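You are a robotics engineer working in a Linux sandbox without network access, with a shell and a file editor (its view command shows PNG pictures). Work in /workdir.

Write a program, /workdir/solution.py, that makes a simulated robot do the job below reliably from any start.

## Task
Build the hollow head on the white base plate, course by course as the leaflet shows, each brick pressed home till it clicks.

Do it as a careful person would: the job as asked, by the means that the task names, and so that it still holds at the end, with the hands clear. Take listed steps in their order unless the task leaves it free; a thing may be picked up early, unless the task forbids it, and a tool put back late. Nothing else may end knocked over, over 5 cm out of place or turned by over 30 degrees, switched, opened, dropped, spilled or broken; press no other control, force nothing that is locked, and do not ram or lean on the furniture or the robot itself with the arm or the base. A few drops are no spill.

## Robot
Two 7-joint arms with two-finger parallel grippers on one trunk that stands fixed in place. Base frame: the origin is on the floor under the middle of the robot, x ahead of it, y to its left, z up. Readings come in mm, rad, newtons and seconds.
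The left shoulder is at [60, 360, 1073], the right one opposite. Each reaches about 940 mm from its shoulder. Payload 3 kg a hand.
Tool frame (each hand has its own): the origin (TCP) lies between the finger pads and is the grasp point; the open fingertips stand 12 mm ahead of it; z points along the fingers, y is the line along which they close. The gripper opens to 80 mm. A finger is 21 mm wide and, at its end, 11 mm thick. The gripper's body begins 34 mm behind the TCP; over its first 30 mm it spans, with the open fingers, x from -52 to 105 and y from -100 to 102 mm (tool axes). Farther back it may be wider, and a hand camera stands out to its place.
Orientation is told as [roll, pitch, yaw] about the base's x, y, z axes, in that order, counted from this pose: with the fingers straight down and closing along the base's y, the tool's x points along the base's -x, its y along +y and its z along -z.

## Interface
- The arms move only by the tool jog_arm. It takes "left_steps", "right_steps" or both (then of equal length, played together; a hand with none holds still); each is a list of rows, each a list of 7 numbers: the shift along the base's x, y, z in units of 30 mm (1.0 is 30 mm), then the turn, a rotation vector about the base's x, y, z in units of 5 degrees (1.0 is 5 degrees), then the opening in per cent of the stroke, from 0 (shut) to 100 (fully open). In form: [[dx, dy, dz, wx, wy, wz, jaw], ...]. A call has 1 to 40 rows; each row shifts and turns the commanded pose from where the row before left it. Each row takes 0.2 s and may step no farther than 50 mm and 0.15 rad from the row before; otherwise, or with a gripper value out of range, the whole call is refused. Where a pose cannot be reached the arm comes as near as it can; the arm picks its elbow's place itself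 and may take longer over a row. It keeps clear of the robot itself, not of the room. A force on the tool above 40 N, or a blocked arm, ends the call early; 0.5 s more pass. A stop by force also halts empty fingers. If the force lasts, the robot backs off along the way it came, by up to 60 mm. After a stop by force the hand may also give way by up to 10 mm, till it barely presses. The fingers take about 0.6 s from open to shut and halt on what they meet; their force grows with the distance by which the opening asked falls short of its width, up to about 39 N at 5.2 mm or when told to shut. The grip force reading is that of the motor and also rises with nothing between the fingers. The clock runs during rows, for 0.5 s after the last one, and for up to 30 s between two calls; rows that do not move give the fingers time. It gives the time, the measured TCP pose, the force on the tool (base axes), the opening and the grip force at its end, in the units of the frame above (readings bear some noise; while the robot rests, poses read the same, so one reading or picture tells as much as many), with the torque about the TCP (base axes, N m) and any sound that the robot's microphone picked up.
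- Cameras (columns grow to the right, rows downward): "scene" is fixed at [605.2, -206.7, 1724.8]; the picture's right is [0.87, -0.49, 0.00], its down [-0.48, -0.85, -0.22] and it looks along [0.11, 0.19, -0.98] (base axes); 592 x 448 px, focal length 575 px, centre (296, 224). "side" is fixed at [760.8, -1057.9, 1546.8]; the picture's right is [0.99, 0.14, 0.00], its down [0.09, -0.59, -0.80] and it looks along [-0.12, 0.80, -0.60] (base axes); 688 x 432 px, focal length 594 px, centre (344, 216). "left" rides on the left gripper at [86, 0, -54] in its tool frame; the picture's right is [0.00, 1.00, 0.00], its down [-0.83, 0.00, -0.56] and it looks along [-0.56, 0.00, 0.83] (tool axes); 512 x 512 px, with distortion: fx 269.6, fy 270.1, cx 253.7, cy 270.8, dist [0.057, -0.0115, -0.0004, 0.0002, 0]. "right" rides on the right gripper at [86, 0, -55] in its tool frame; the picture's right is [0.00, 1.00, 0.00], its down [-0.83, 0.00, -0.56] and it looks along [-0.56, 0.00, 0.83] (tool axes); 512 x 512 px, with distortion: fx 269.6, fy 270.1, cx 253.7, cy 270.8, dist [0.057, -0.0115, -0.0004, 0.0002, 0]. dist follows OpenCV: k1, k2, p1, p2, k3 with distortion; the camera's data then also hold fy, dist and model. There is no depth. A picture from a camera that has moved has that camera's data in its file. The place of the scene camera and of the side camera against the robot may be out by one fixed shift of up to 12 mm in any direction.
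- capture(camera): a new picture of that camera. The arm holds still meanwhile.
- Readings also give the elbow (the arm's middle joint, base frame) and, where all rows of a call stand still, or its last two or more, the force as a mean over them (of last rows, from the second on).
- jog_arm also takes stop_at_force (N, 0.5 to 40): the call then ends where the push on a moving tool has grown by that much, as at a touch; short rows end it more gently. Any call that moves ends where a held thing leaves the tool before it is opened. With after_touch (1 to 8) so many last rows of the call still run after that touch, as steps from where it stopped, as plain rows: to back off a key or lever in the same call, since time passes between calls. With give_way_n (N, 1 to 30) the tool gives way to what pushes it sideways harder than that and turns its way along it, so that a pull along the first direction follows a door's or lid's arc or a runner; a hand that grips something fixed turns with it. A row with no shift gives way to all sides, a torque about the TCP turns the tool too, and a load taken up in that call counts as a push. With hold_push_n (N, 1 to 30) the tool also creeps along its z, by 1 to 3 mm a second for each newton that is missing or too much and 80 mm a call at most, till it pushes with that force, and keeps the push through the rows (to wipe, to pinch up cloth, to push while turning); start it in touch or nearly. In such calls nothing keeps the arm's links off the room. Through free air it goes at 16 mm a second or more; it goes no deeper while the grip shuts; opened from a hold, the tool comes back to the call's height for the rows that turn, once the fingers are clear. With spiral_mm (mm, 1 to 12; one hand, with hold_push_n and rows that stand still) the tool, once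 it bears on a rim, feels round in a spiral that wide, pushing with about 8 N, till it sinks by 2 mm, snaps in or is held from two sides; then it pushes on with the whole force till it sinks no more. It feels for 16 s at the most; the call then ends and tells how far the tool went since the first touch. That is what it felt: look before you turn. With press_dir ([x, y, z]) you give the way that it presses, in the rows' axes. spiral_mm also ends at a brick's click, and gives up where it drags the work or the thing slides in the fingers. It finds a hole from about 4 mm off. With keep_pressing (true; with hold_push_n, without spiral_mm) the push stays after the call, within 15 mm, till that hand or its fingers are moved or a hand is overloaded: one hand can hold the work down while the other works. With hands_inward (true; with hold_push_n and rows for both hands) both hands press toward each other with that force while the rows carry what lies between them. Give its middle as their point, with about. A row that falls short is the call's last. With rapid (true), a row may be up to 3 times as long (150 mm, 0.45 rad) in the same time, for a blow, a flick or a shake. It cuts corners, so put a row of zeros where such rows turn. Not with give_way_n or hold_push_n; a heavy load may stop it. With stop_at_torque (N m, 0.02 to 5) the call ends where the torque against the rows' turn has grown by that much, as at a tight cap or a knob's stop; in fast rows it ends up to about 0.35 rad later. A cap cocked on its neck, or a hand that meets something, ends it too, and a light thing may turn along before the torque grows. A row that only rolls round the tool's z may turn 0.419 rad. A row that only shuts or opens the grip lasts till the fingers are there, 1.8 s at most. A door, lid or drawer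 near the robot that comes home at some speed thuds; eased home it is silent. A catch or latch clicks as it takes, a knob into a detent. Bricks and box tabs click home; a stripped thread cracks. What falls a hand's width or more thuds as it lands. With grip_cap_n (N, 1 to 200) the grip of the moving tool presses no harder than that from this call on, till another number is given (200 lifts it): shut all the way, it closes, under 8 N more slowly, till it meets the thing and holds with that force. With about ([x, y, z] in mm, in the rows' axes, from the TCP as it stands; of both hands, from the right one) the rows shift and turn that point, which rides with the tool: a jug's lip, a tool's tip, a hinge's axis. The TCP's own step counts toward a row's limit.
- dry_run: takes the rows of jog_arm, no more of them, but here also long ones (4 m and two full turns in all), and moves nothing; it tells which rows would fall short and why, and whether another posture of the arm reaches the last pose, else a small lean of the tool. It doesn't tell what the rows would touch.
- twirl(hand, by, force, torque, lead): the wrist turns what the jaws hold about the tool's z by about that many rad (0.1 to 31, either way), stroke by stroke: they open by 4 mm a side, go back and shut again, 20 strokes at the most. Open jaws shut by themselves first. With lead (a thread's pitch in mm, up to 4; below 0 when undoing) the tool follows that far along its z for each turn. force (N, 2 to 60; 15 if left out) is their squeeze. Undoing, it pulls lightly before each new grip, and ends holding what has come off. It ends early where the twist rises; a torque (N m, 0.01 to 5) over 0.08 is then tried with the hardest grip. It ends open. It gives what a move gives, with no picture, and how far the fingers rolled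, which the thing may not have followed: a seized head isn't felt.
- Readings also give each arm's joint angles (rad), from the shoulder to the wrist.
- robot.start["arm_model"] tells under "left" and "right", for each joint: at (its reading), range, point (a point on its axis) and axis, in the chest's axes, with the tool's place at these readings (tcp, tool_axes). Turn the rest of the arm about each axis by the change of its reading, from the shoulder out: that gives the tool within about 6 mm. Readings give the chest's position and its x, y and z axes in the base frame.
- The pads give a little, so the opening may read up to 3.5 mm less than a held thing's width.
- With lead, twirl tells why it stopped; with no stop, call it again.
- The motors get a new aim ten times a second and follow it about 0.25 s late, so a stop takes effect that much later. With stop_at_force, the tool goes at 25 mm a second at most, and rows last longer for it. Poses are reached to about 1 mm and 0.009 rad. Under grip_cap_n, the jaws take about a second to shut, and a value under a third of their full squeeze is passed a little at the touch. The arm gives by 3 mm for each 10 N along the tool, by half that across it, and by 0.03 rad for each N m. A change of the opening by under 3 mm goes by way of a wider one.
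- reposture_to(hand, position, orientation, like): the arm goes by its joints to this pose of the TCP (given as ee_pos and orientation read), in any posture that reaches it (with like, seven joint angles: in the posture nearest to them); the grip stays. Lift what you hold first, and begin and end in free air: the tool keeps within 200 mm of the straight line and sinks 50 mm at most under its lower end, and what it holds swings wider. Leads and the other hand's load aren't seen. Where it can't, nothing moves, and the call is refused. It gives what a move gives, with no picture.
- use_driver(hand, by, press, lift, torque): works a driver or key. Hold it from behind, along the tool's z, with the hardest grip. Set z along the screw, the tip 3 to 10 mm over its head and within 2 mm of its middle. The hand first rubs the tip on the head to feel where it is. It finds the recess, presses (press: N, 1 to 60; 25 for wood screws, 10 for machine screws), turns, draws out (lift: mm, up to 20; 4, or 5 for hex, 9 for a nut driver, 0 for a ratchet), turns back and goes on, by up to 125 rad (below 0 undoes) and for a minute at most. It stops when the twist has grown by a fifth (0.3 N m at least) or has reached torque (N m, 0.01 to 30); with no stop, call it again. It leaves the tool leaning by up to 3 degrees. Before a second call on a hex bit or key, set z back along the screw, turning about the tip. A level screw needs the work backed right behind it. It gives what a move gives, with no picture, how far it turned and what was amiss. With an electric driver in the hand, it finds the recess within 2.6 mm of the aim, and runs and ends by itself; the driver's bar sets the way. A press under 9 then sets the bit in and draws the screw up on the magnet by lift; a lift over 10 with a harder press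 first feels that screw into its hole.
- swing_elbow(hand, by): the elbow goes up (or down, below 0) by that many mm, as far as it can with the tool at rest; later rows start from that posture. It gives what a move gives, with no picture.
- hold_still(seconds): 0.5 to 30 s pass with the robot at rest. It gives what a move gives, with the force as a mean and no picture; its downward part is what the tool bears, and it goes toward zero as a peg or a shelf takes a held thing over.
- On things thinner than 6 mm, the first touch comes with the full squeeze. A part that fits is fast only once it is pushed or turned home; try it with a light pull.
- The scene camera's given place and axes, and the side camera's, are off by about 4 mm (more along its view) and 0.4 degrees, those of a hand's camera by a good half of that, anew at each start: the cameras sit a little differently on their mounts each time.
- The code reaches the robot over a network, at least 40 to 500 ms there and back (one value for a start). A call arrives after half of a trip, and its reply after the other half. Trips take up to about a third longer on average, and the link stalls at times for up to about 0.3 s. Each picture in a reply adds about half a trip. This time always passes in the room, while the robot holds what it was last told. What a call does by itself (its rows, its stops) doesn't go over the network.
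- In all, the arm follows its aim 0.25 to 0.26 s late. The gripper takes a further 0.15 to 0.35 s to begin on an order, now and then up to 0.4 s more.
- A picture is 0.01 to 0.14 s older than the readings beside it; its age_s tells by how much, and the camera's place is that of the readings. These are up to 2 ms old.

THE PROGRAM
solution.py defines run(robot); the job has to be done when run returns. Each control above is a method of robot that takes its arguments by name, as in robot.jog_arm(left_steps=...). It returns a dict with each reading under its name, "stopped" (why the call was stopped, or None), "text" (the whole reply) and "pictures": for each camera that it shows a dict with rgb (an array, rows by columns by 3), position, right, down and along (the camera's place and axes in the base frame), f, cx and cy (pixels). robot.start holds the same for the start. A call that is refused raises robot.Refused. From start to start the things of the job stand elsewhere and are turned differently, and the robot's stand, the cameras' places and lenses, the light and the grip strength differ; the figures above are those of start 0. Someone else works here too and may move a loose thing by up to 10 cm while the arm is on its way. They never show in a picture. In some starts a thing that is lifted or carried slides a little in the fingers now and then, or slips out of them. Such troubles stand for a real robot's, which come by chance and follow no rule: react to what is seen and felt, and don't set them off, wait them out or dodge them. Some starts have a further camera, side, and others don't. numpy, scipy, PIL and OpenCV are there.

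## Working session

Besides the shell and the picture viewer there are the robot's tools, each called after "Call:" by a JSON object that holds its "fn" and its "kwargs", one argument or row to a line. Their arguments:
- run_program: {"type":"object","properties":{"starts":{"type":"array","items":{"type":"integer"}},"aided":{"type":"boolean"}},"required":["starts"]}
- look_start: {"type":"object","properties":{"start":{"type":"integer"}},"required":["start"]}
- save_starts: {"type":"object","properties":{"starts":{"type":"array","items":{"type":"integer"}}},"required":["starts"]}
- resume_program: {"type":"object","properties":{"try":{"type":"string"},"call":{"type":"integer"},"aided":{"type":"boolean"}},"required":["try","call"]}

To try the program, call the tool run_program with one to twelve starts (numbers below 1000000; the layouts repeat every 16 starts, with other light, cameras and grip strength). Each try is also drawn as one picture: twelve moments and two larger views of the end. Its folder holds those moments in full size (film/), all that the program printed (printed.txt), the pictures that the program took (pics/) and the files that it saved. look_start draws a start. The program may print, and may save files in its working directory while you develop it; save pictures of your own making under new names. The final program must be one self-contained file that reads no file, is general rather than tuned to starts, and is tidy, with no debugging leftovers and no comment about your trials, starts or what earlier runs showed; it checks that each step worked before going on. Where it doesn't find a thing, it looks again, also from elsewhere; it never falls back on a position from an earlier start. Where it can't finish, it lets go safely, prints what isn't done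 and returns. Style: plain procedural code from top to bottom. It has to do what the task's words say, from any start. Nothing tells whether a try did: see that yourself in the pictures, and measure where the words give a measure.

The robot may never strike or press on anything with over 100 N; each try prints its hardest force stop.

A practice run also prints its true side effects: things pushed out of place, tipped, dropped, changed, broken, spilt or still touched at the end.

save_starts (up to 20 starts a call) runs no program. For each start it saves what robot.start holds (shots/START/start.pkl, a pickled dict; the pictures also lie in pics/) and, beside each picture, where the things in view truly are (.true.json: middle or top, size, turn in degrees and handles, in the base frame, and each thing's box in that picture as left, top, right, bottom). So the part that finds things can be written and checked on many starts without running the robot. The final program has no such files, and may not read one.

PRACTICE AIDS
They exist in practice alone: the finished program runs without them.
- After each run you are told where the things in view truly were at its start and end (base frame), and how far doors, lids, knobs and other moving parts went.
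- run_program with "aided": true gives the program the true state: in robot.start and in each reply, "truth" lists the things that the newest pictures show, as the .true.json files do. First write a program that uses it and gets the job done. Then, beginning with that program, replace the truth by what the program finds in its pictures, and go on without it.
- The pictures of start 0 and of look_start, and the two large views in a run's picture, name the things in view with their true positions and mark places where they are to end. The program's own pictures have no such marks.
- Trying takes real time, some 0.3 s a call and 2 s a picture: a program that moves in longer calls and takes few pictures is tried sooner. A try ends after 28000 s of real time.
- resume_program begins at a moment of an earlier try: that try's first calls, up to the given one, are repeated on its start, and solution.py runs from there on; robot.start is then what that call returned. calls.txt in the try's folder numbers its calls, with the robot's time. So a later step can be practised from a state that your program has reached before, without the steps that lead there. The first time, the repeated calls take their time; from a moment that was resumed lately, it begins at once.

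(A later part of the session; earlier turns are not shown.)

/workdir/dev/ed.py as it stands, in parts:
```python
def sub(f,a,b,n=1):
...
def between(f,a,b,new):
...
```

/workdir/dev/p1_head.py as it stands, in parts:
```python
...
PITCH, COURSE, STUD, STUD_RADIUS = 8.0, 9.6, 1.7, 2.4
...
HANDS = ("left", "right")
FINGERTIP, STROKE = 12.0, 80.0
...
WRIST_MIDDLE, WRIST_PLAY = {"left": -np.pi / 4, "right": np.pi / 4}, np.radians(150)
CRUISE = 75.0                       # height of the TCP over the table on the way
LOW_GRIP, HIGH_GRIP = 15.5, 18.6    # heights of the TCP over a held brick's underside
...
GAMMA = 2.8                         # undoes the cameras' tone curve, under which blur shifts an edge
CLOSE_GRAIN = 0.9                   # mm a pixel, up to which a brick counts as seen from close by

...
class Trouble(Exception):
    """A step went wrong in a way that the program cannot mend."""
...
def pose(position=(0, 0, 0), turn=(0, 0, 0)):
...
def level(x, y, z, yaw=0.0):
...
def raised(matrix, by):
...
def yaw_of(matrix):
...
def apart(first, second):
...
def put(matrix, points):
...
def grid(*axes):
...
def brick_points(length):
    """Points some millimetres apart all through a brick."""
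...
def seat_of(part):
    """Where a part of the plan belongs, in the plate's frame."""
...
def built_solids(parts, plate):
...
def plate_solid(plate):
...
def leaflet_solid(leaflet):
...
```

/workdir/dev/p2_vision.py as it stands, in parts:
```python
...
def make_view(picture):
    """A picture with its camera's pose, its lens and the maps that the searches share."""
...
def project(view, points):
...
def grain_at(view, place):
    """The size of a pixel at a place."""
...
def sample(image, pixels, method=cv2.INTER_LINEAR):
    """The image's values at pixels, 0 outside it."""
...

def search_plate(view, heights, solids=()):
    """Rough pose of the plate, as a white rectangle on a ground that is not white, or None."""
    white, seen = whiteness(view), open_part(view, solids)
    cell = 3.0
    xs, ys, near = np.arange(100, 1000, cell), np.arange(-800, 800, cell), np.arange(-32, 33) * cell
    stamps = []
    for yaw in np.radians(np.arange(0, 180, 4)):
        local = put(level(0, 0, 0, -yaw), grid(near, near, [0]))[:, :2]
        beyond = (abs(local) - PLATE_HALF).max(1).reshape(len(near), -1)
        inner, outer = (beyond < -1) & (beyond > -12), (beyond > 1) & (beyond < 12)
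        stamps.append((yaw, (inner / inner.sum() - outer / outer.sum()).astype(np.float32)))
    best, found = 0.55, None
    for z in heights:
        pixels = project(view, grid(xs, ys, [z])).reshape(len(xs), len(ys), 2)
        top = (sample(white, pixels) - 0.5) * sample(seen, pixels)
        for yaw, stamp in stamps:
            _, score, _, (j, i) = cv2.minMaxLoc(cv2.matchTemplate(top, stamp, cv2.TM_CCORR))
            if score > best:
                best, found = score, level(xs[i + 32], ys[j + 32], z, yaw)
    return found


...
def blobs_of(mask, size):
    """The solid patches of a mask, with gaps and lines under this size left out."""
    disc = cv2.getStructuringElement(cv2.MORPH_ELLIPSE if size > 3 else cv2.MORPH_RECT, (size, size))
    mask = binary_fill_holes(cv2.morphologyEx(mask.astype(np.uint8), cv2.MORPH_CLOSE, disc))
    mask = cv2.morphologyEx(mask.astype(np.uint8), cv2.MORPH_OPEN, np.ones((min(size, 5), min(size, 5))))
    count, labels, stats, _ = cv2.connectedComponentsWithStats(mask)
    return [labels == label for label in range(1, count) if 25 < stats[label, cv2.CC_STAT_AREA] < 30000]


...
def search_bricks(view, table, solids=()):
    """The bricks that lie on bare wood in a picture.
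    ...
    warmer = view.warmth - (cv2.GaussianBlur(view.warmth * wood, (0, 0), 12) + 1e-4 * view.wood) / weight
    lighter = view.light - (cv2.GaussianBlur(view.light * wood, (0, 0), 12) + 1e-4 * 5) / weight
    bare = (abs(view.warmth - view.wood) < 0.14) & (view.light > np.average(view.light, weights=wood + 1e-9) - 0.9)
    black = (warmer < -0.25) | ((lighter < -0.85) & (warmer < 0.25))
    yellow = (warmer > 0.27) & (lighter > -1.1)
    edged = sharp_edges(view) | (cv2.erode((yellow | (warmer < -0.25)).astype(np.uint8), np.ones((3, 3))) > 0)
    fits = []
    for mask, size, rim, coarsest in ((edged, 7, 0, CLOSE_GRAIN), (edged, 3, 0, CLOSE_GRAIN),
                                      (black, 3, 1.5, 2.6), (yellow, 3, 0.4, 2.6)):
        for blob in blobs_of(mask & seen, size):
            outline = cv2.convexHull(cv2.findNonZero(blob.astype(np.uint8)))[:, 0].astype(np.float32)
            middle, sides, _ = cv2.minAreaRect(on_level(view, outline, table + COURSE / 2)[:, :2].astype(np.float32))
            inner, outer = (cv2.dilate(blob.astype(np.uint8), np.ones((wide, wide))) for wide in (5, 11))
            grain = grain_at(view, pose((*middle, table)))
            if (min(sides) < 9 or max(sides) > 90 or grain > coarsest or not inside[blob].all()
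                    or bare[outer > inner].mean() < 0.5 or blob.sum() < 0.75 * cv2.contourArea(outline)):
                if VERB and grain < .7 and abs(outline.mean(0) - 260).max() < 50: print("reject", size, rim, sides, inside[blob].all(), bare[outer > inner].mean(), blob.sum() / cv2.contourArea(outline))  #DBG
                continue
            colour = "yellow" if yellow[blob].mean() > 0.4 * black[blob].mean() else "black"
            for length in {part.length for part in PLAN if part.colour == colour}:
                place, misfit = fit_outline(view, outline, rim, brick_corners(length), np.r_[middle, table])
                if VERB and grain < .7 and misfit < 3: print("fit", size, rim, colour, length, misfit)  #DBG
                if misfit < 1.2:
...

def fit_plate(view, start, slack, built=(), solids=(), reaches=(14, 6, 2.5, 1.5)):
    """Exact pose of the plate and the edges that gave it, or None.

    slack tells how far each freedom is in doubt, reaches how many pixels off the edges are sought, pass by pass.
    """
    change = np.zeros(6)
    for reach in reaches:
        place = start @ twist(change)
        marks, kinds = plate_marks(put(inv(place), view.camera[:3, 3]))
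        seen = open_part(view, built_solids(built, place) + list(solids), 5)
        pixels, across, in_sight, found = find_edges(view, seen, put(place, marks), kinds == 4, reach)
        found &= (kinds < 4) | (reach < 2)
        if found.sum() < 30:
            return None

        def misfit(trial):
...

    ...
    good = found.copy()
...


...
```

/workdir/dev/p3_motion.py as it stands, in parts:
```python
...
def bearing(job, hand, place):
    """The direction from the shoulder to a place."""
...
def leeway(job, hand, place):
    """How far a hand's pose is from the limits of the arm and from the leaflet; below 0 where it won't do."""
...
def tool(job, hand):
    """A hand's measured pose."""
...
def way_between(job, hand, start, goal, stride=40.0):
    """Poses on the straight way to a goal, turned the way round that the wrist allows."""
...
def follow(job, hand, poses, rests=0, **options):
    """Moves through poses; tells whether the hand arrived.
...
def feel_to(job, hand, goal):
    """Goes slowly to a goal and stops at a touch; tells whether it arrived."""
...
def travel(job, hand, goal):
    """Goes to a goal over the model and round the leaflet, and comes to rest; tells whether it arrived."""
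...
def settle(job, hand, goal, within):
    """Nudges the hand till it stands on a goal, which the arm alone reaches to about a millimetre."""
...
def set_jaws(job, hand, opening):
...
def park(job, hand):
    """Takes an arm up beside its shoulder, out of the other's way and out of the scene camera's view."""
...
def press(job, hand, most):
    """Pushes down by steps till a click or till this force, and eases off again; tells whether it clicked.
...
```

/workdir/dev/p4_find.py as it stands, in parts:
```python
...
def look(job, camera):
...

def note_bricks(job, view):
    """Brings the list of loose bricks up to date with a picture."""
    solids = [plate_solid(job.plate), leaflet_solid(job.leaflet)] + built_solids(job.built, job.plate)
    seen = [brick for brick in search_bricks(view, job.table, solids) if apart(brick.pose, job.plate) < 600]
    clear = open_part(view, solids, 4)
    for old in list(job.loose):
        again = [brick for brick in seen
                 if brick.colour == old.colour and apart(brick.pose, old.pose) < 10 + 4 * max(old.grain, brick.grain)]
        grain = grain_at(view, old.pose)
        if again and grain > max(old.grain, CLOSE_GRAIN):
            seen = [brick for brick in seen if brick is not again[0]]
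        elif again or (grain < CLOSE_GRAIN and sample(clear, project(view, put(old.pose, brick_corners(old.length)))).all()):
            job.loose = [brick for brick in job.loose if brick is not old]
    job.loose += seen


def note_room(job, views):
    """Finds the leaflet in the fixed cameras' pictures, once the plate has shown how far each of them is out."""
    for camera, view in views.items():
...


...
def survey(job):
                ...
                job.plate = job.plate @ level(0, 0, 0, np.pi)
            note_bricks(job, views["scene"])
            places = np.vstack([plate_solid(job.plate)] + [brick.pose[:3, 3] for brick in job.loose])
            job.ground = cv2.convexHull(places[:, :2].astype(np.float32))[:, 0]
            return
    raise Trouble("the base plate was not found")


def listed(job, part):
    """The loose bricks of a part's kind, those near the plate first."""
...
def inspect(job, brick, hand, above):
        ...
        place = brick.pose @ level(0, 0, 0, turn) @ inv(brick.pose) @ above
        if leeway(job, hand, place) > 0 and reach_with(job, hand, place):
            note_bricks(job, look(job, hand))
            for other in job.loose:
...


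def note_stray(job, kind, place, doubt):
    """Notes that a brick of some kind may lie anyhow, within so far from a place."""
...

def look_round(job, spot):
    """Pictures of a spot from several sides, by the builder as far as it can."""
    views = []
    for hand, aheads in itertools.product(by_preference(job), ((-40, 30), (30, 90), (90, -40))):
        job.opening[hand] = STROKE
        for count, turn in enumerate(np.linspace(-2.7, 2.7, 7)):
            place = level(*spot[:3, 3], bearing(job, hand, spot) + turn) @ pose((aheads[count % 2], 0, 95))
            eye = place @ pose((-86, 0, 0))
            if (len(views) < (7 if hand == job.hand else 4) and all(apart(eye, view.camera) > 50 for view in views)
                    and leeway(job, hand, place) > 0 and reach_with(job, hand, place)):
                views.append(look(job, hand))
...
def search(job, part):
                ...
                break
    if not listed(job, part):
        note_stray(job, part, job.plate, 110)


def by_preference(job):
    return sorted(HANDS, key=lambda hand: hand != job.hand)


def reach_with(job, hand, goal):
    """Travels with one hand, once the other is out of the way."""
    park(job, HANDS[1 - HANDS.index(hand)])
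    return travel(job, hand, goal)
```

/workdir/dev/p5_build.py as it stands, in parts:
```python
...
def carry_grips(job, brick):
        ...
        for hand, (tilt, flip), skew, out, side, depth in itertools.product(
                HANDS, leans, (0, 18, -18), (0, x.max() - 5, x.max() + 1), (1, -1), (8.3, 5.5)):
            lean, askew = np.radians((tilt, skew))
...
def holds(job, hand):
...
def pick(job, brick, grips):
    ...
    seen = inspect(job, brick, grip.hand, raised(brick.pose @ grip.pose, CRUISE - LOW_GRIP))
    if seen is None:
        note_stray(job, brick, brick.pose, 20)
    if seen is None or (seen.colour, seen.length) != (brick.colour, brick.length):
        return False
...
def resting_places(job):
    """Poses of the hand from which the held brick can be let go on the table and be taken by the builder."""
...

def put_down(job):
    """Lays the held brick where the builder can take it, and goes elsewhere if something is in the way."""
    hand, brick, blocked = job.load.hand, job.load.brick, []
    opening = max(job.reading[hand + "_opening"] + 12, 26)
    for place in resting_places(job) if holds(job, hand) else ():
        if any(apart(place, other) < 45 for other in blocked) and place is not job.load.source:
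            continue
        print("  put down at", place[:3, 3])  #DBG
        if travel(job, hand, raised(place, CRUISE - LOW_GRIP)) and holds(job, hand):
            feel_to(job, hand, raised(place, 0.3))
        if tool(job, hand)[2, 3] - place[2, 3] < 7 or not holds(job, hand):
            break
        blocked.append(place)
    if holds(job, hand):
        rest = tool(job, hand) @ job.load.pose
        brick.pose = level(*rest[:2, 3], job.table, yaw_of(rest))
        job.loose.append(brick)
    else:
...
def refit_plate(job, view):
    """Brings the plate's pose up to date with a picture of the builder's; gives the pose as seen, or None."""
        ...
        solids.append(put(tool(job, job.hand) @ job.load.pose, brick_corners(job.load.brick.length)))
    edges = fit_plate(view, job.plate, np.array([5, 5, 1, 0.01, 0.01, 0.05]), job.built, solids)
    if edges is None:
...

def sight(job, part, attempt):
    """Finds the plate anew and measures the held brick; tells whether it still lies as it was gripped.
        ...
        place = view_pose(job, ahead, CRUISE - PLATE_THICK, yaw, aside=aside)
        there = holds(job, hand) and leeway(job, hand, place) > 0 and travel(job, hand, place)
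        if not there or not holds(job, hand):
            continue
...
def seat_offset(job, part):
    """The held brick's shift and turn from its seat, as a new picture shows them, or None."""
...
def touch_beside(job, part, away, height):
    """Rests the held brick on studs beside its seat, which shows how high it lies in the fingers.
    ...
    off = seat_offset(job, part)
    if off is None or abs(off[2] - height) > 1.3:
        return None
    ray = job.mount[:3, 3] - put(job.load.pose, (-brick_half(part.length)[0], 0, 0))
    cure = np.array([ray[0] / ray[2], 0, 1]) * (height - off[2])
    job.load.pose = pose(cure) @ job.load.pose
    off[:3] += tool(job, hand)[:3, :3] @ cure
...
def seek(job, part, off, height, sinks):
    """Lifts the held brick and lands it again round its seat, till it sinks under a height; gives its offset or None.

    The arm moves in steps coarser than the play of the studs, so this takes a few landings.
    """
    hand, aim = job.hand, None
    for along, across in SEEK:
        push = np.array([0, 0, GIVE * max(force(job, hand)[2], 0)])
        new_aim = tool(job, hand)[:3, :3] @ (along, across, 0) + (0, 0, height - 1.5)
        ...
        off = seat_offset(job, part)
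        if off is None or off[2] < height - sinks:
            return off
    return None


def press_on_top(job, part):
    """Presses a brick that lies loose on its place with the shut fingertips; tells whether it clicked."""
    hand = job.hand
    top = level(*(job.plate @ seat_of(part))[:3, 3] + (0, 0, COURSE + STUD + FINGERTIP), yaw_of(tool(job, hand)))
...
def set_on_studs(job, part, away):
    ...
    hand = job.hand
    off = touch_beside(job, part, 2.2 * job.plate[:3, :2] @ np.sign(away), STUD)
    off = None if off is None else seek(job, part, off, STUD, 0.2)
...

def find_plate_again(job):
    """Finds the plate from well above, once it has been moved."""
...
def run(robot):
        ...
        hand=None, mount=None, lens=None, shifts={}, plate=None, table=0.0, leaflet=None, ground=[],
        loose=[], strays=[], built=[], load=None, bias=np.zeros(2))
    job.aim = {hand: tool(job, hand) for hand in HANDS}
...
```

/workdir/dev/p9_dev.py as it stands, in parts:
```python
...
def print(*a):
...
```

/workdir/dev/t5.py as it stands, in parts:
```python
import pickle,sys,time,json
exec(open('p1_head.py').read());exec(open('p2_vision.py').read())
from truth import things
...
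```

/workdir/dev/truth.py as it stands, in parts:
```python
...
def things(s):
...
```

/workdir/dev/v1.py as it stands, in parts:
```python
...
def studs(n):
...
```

```bash
cd /workdir/dev; cat > e2.py <<'E'
exec(open('ed.py').read())
V,M,F,B,H='p2_vision.py','p3_motion.py','p4_find.py','p5_build.py','p1_head.py'

# --- coarser fixed cameras
sub(V,"(black, 3, 1.5, 2.6), (yellow, 3, 0.4, 2.6)):","(black, 3, 1.5, FAR_GRAIN), (yellow, 3, 0.4, FAR_GRAIN)):")
sub(V,"if 25 < stats[label","if 11 < stats[label")
sub(V,"if (min(sides) < 9 or max(sides) > 90","if (min(sides) + 2 * rim * grain < 9 or max(sides) > 90")
sub(H,"CLOSE_GRAIN = 0.9                   # mm a pixel, up to which a brick counts as seen from close by",
      "CLOSE_GRAIN, FAR_GRAIN = 0.9, 3.8   # mm a pixel, up to which a brick counts as seen from close by, and at all")

# --- bare wood
sub(V,'''def search_plate(view, heights, solids=()):''','''def bare_share(view, points):
    """The share of some points at which a picture shows bare wood."""
    wood = abs(view.warmth - view.wood) < 0.2
    bare = wood & (view.light > np.median(view.light[wood]) - 0.85) if wood.any() else wood
    return sample(bare.astype(np.float32), project(view, points)).mean()


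def search_plate(view, heights, solids=()):''')

between(F,'def note_bricks(job, view):','def note_room(','''def note_bricks(job, view):
    """Brings the list of loose bricks up to date with a picture, and with it the known part of the table."""
    solids = [plate_solid(job.plate), leaflet_solid(job.leaflet)] + built_solids(job.built, job.plate)
    seen = [brick for brick in search_bricks(view, job.table, solids) if apart(brick.pose, job.plate) < 600]
    for old in list(job.loose):
        again = [brick for brick in seen
                 if brick.colour == old.colour and apart(brick.pose, old.pose) < 10 + 4 * max(old.grain, brick.grain)]
        grain = grain_at(view, old.pose)
        if again and grain > max(old.grain, CLOSE_GRAIN):
            seen = [brick for brick in seen if brick is not again[0]]
        elif again or (grain < CLOSE_GRAIN and bare_share(view, put(old.pose, brick_points(old.length))) > 0.9):
            job.loose = [brick for brick in job.loose if brick is not old]
    job.loose += seen
    places = np.vstack([plate_solid(job.plate)[:, :2], *job.ground, *(brick.pose[:2, 3] for brick in seen)])
    job.ground = cv2.convexHull(places.astype(np.float32))[:, 0]


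''')
sub(F,'''            note_bricks(job, views["scene"])
            places = np.vstack([plate_solid(job.plate)] + [brick.pose[:3, 3] for brick in job.loose])
            job.ground = cv2.convexHull(places[:, :2].astype(np.float32))[:, 0]
            return
''','''            for view in views.values():
                note_bricks(job, view)
            return
''')

# --- bricks that were not where they were listed
sub(B,'''    if seen is None:
        note_stray(job, brick, brick.pose, 20)
    if seen is None or''','''    if seen is None:
        job.missing.append(brick)
    if seen is None or''')
sub(F,'''    if not listed(job, part):
        note_stray(job, part, job.plate, 110)
''','''    if not listed(job, part):
        note_stray(job, part, job.plate, 110)
        for brick in job.missing:
            if brick.colour == part.colour:
                note_stray(job, part, brick.pose, 20)
        job.missing = [brick for brick in job.missing if brick.colour != part.colour]
''')
sub(B,"loose=[], strays=[], built=[]","loose=[], missing=[], strays=[], built=[]")

# --- the plain posture near the other arm
between(F,'def reach_with(job, hand, goal):','    return travel(job, hand, goal)','''def unfold(job, hand):
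    """Stretches an arm and gives it its plain posture, in which alone it gets past the other arm's base."""
    joints = job.reading[hand + "_joint angles"]
    if joints[1] > 0.1 and abs(joints[2]) < 1.6:
        return
    way = bearing(job, hand, job.plate)
    place = level(*job.shoulder[hand], way) @ pose((620, 0, 40))
    if travel(job, hand, place) and abs(job.reading[hand + "_joint angles"][2]) > 1.6:
        like = [float(-way if hand == "left" else way), 0.3, 0, *job.reading[hand + "_joint angles"][3:]]
        job.reading = job.robot.reposture_to(hand=hand, position=place[:3, 3].tolist(), orientation=[0, 0, float(way)], like=like)
        job.aim[hand] = tool(job, hand)
    print("   unfold", joints, job.reading[hand + "_joint angles"])  #DBG


def reach_with(job, hand, goal):
    """Travels with one hand, once the other is out of the way."""
    other = HANDS[1 - HANDS.index(hand)]
    park(job, other)
    if apart(goal, pose(job.shoulder[other])) < 450:
        unfold(job, hand)
''')
sub(B,"leeway(job, hand, place) > 0 and travel(job, hand, place)\n        if not there","leeway(job, hand, place) > 0 and reach_with(job, hand, place)\n        if not there")

# --- plate fit with a second try
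between(B,'    edges = fit_plate(view, job.plate, np.array([5, 5, 1, 0.01','def sight(','''    for widest in (14, 6):
        edges = fit_plate(view, job.plate, np.array([5, 5, 1, 0.01, 0.01, 0.05]), job.built, solids, widest)
        if edges is not None:
            job.plate = level(*edges.pose[:2, 3], job.plate[2, 3], yaw_of(edges.pose))
            return edges.pose
    return None


''')
sub(V,"solids=(), reaches=(14, 6, 2.5, 1.5)):","solids=(), widest=14):")
sub(V,"    slack tells how far each freedom is in doubt, reaches how many pixels off the edges are sought, pass by pass.","    slack tells how far each freedom is in doubt, widest how many pixels off the edges are sought at first.")
sub(V,"    for reach in reaches:\n","    for reach in (widest, 6, 2.5, 1.5):\n")

# --- capture
sub(B,'''    if off is None or abs(off[2] - height) > 1.3:
        return None
''','''    if off is None or abs(off[2] - height) > 1.3:
        return None
    if norm(off[:2]) < 1:
        return off
''')
sub(B,"off = touch_beside(job, part, 2.2 * job.plate","off = touch_beside(job, part, 2.6 * job.plate")
sub(B,'''till it sinks under a height; gives its offset or None.

    The arm moves in steps coarser than the play of the studs, so this takes a few landings.
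    """
    hand, aim = job.hand, None
''','''till it sinks under a height; gives its offset or None.

    The arm moves in steps coarser than the play of the studs, so this takes a few landings.
    A brick that keeps its place on the plate through three of them has caught on the studs too.
    """
    hand, aim, trail = job.hand, None, []
''')
sub(B,'''        if off is None or off[2] < height - sinks:
            return off
    return None
''','''        if off is None or off[2] < height - sinks:
            return off
        trail.append(off[:2])
        if height == STUD and len(trail) > 2 and np.ptp(trail[-3:], axis=0).max() < 0.1 and norm(off[:2]) < 0.8:
            print("    caught")  #DBG
            return off
    return None
''')
between(B,'def press_on_top(job, part):','def find_plate_again(','''def over_seat(job, part, height):
    """The builder's pose at a height over a part's seat, turned as it is now."""
    return level(*(job.plate @ seat_of(part))[:3, 3] + (0, 0, height), yaw_of(tool(job, job.hand)))


def press_on_top(job, part):
    """Presses a brick that lies loose on its place with the shut fingertips; tells whether it clicked."""
    hand, top = job.hand, COURSE + STUD + FINGERTIP
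    follow(job, hand, way_between(job, hand, tool(job, hand), over_seat(job, part, top + 8), 10), 1)
    set_jaws(job, hand, 0)
    refit_plate(job, look(job, hand))
    job.goal = over_seat(job, part, top)  #DBG
    settle(job, hand, over_seat(job, part, top + 2.5), 0.7)
    return press(job, hand, 36)


def straddle(job, part, height):
    """Opens the fingers over a seat and lowers them on both sides of it."""
    hand = job.hand
    feel_to(job, hand, raised(tool(job, hand), 6))
    set_jaws(job, hand, 26)
    refit_plate(job, look(job, hand))
    feel_to(job, hand, over_seat(job, part, height))


def set_between(job, part):
    """Feeds a brick, held by its top, into the gap between two others, lines it up with them and presses it home."""
    hand = job.hand
    off = touch_beside(job, part, 3.5 * job.plate[:3, 0], COURSE + STUD)
    off = None if off is None else seek(job, part, off, COURSE, 0.7)
    if off is None:
        return False
    feel_to(job, hand, raised(tool(job, hand), 4.5 - off[2]))
    seat_offset(job, part)  #DBG
    job.load = None
    set_jaws(job, hand, 26)
    for _ in range(3):
        straddle(job, part, HIGH_GRIP - 1)
        set_jaws(job, hand, 14.5)
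        set_jaws(job, hand, 24)
        if press_on_top(job, part):
            return True
    raise Trouble("the brick between the eyes did not click")


def set_on_studs(job, part, away):
    """Sets the held brick on its studs and presses it home; tells whether it clicked.

    Where it slides in the fingers first, the fingertips press it from above. If that fails too, it is gripped again.
    It is pressed even where it was not seen to sink, since it might else lift the plate on its studs.
    """
    hand = job.hand
    off = touch_beside(job, part, 2.6 * job.plate[:3, :2] @ np.sign(away), STUD)
    if off is None:
        return False
    off = seek(job, part, off, STUD, 0.2)
    job.goal = job.plate @ seat_of(part) @ inv(job.load.pose)  #DBG
    place = tool(job, hand)
    clicked = holds(job, hand) and press(job, hand, 36)
    if off is None and not clicked:
        return False
    set_jaws(job, hand, 22)
    if clicked or press_on_top(job, part):
        job.bias -= 0 if off is None else 0.4 * off[:3] @ place[:3, :2]
        print("  clicked; bias", job.bias)  #DBG
        job.load = None
        return True
    print("  regrip")  #DBG
    feel_to(job, hand, raised(tool(job, hand), 6))
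    set_jaws(job, hand, 22)
    feel_to(job, hand, place)
    set_jaws(job, hand, 0)
    return False


''')

# --- put down only on bare wood
between(B,'def put_down(job):','    if holds(job, hand):\n        rest','''def put_down(job):
    """Lays the held brick on bare wood where the builder can take it, and goes elsewhere if something is in the way."""
    hand, brick, blocked = job.load.hand, job.load.brick, []
    opening = max(job.reading[hand + "_opening"] + 12, 26)
    for place in resting_places(job) if holds(job, hand) else ():
        last = place is job.load.source or len(blocked) > 7
        if any(apart(place, other) < 40 for other in blocked) and not last:
            continue
        print("  put down at", place[:3, 3])  #DBG
        if reach_with(job, hand, raised(place, CRUISE - LOW_GRIP)) and holds(job, hand):
            patch = put(place @ job.load.pose, grid(np.arange(-26, 27, 4), np.arange(-22, 23, 4), [0]))
            if last or len(blocked) > 4 or bare_share(look(job, hand), patch) > 0.96:
                feel_to(job, hand, raised(place, 0.3))
        if last or tool(job, hand)[2, 3] - place[2, 3] < 7 or not holds(job, hand):
            break
        blocked.append(place)
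''')
E
python3 e2.py && python3 mk.py dev && sed -n '/^def put_down/,/^def rescue/p' p5_build.py
```

```text
1531 lines
def put_down(job):
    """Lays the held brick on bare wood where the builder can take it, and goes elsewhere if something is in the way."""
    hand, brick, blocked = job.load.hand, job.load.brick, []
    opening = max(job.reading[hand + "_opening"] + 12, 26)
    for place in resting_places(job) if holds(job, hand) else ():
        last = place is job.load.source or len(blocked) > 7
        if any(apart(place, other) < 40 for other in blocked) and not last:
            continue
        print("  put down at", place[:3, 3])  #DBG
        if reach_with(job, hand, raised(place, CRUISE - LOW_GRIP)) and holds(job, hand):
            patch = put(place @ job.load.pose, grid(np.arange(-26, 27, 4), np.arange(-22, 23, 4), [0]))
            if last or len(blocked) > 4 or bare_share(look(job, hand), patch) > 0.96:
                feel_to(job, hand, raised(place, 0.3))
        if last or tool(job, hand)[2, 3] - place[2, 3] < 7 or not holds(job, hand):
            break
        blocked.append(place)
    if holds(job, hand):
        rest = tool(job, hand) @ job.load.pose
        brick.pose = level(*rest[:2, 3], job.table, yaw_of(rest))
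        job.loose.append(brick)
    else:
        print("  lost it", tool(job, hand)[:3, 3])  #DBG
        note_stray(job, brick, tool(job, hand), 80)
    set_jaws(job, hand, opening)
    job.load = None
    lift(job, hand)


def rescue(job, stray):
```

```bash
cd /workdir/dev; cat truth.py | head -30; python3 -c "
import json;T=json.load(open('/workdir/shots/100/pics/000_scene.true.json'));print(type(T));[print(t) for t in (T if isinstance(T,list) else T['things'])[:30:5]]; print([t['name'] for t in (T if isinstance(T,list) else T['things'])])"
```

```text
import json,glob,pickle,numpy as np
def things(s):
    T={}
    for f in glob.glob(f'/workdir/shots/{s}/pics/*.true.json'):
        for t in json.load(open(f))['things']:
            T[(t['name'],tuple(t['centre']))]=t
    return list(T.values())
if __name__=='__main__':
    import cv2
    for s in range(16):
        T=things(s)
        SL=np.array([60,360]);SR=np.array([60,-360])
        d=lambda t:(np.linalg.norm(t['centre'][:2]-SL),np.linalg.norm(t['centre'][:2]-SR))
        pl=[t for t in T if 'plate' in t['name']][0]
        B=[t for t in T if 'brick' in t['name']]
        def outline(t):
            a=np.radians(t['yaw']);R=np.array([[np.cos(a),-np.sin(a)],[np.sin(a),np.cos(a)]])
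            u=np.linspace(-.5,.5,30);o=np.ones(30)*.5
            P=np.vstack([np.c_[u,o],np.c_[u,-o],np.c_[o,u],np.c_[-o,u]])*t['size'][:2]
            return P@R.T+t['centre'][:2]
        gap=lambda a,b:np.linalg.norm(outline(a)[:,None]-outline(b)[None],axis=2).min()
        print(s,'plate',np.round(d(pl)),'far',sorted(int(min(d(t))) for t in B)[-3:],'near',sorted(int(min(d(t))) for t in B)[0],'gaps',sorted(int(gap(a,b)) for i,a in enumerate(B) for b in B[:i])[:3],'to plate',sorted(int(gap(a,pl)) for a in B)[:2])
<class 'dict'>
{'name': 'white base plate', 'centre': [512.0, 103.0, 742.0], 'size': [112.0, 96.0, 5.0], 'yaw': 30.0, 'tilt': 0, 'foot_top_z': [740.0, 745.0], 'box': [231, 209, 312, 285]}
{'name': 'black two-by-six brick', 'centre': [570.0, 269.0, 746.0], 'size': [48.0, 16.0, 11.0], 'yaw': 164.0, 'tilt': 0, 'foot_top_z': [740.0, 751.0], 'box': [288, 150, 315, 166]}
{'name': 'black two-by-four brick', 'centre': [542.0, 211.0, 746.0], 'size': [32.0, 16.0, 11.0], 'yaw': -75.0, 'tilt': 0, 'foot_top_z': [740.0, 751.0], 'box': [280, 178, 293, 198]}
{'name': 'black two-by-four brick', 'centre': [403.0, 201.0, 746.0], 'size': [32.0, 16.0, 11.0], 'yaw': -49.0, 'tilt': 0, 'foot_top_z': [740.0, 751.0], 'box': [202, 185, 220, 204]}
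['white base plate', 'black two-by-four brick', 'yellow two-by-four brick', 'black two-by-four brick', 'black two-by-four brick', 'black two-by-six brick', 'black two-by-six brick', 'black two-by-six brick', 'black two-by-six brick', 'black two-by-four brick', 'black two-by-four brick', 'black two-by-four brick', 'yellow two-by-two brick', 'black two-by-two brick', 'yellow two-by-two brick', 'black two-by-four brick']
```

```bash
cd /workdir/dev; cat > y1.py <<'E'
exec(open('/workdir/dev/lib.py').read())
from truth import things
import builtins
N={'two':2,'three':3,'four':4,'six':6}
for s in [int(a) for a in sys.argv[1:]]:
    T=things(s);S=pickle.load(open(f'/workdir/shots/{s}/start.pkl','rb'))
    pl=[t for t in T if 'plate' in t['name']][0]
    job=SimpleNamespace(plate=level(*pl['centre'][:2],743.2,np.radians(pl['yaw'])),table=740.,shifts={},built=[],loose=[],ground=[])
    views={c:make_view(S['pictures'][c]) for c in ('scene','side') if c in S['pictures']}
    print=lambda *a:0
    try: note_room(job,views)
    except Trouble as e: builtins.print(s,e);continue
    print=builtins.print
    B=[(t['name'].split()[0],N[t['name'].split()[1].split('-')[-1]],np.array(t['centre'][:2])) for t in T if 'brick' in t['name']]
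    out=[]
    for c,v in views.items():
        note_bricks(job,v);ok=wrong=ph=0;err=0
        for b in job.loose:
            d=[norm(b.pose[:2,3]-t[2]) for t in B];t=B[np.argmin(d)]
            if min(d)>18: ph+=1
            elif (t[0],t[1])==(b.colour,b.length): ok+=1;err=max(err,min(d))
            else: wrong+=1
        out.append(f"{c} g{grain_at(v,job.plate):.1f} ok{ok} wrong{wrong} other{ph} err{err:.0f}")
    print(s,len(B),out,list(job.shifts),flush=True)
E
(python3 y1.py 100 101 102 103 104 105 106 107 108 109 > /tmp/a.txt 2>&1 & python3 y1.py 110 111 112 113 114 115 116 117 118 119 > /tmp/b.txt 2>&1; wait); cat /tmp/a.txt /tmp/b.txt
```

```text
100 15 ['scene g1.8 ok14 wrong0 other3 err3', 'side g1.9 ok14 wrong1 other3 err4'] ['scene', 'side']
101 15 ['scene g1.7 ok15 wrong0 other3 err3', 'side g1.6 ok15 wrong0 other3 err3'] ['scene', 'side']
102 15 ['scene g2.4 ok15 wrong0 other3 err3', 'side g1.9 ok13 wrong2 other3 err3'] ['scene', 'side']
103 15 ['scene g1.8 ok14 wrong0 other1 err4', 'side g1.7 ok15 wrong0 other3 err3'] ['scene', 'side']
104 15 ['scene g1.8 ok15 wrong0 other3 err5', 'side g2.3 ok15 wrong0 other3 err5'] ['scene', 'side']
105 15 ['scene g1.8 ok14 wrong0 other3 err3', 'side g1.8 ok15 wrong0 other3 err2'] ['scene', 'side']
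106 15 ['scene g2.0 ok15 wrong0 other3 err4', 'side g1.6 ok15 wrong0 other3 err3'] ['scene', 'side']
107 15 ['scene g1.8 ok14 wrong1 other3 err5', 'side g1.6 ok12 wrong3 other3 err4'] ['scene', 'side']
108 15 ['scene g1.8 ok15 wrong0 other3 err1', 'side g1.5 ok15 wrong0 other3 err7'] ['scene', 'side']
109 15 ['scene g1.9 ok14 wrong0 other3 err3', 'side g1.6 ok15 wrong0 other3 err2'] ['scene', 'side']
110 15 ['scene g1.7 ok15 wrong0 other3 err4', 'side g1.7 ok15 wrong0 other3 err2'] ['scene', 'side']
111 15 ['scene g1.8 ok14 wrong0 other3 err2', 'side g1.9 ok15 wrong0 other3 err3'] ['scene', 'side']
112 15 ['scene g1.9 ok15 wrong0 other3 err2', 'side g2.1 ok15 wrong0 other3 err2'] ['scene', 'side']
113 15 ['scene g2.0 ok13 wrong0 other3 err3', 'side g2.1 ok15 wrong0 other3 err4'] ['scene', 'side']
114 15 ['scene g2.4 ok14 wrong1 other3 err5', 'side g2.1 ok15 wrong0 other4 err5'] ['scene', 'side']
115 15 ['scene g1.9 ok15 wrong0 other3 err3', 'side g1.9 ok15 wrong0 other3 err3'] ['scene', 'side']
116 15 ['scene g1.8 ok15 wrong0 other3 err3', 'side g2.2 ok15 wrong0 other3 err3'] ['scene', 'side']
117 15 ['scene g1.7 ok15 wrong0 other3 err3', 'side g1.9 ok15 wrong0 other3 err3'] ['scene', 'side']
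118 15 ['scene g1.9 ok15 wrong0 other3 err4', 'side g1.9 ok15 wrong0 other3 err3'] ['scene', 'side']
119 15 ['scene g1.6 ok13 wrong0 other3 err2', 'side g2.2 ok13 wrong0 other4 err2'] ['scene', 'side']
```

```bash
cd /workdir/dev; cat > e3.py <<'E'
exec(open('ed.py').read())
V,M,F,B,H='p2_vision.py','p3_motion.py','p4_find.py','p5_build.py','p1_head.py'
sub(F,"grain > max(old.grain, CLOSE_GRAIN)","grain > max(0.6 * old.grain, CLOSE_GRAIN)")
between(F,'def look_round(job, spot):','                    and leeway(job, hand, place) > 0 and reach_with','''def look_round(job, spot):
    """Pictures of a spot from all round, low and steep ones, by the builder as far as it can."""
    views = []
    for hand, aheads in itertools.product(by_preference(job), ((-50, 50, -50), (30, 90, 30), (90, -50, 90))):
        job.opening[hand] = STROKE
        for count, turn in enumerate(WRIST_MIDDLE[hand] + np.linspace(-2.4, 2.4, 10)):
            place = level(*spot[:3, 3], bearing(job, hand, spot) + turn) @ pose((aheads[count % 3], 0, CRUISE + 5))
            eye = place @ pose((-86, 0, 0))
            if (len(views) < (10 if hand == job.hand else 5) and all(apart(eye, view.camera) > 40 for view in views)
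''')
sub(B,"(0, x.max() - 5, x.max() + 1), (1, -1)","(0, 8, x.max() - 5, x.max() + 1), (1, -1)")
E
python3 e3.py && python3 mk.py dev && python3 y1.py 102 107 114 119
```

```text
1531 lines
102 15 ['scene g2.4 ok15 wrong0 other3 err3', 'side g1.9 ok15 wrong0 other3 err3'] ['scene', 'side']
107 15 ['scene g1.8 ok14 wrong1 other3 err5', 'side g1.6 ok14 wrong1 other3 err5'] ['scene', 'side']
114 15 ['scene g2.4 ok14 wrong1 other3 err5', 'side g2.1 ok14 wrong1 other4 err5'] ['scene', 'side']
119 15 ['scene g1.6 ok13 wrong0 other3 err2', 'side g2.2 ok13 wrong0 other4 err2'] ['scene', 'side']
```

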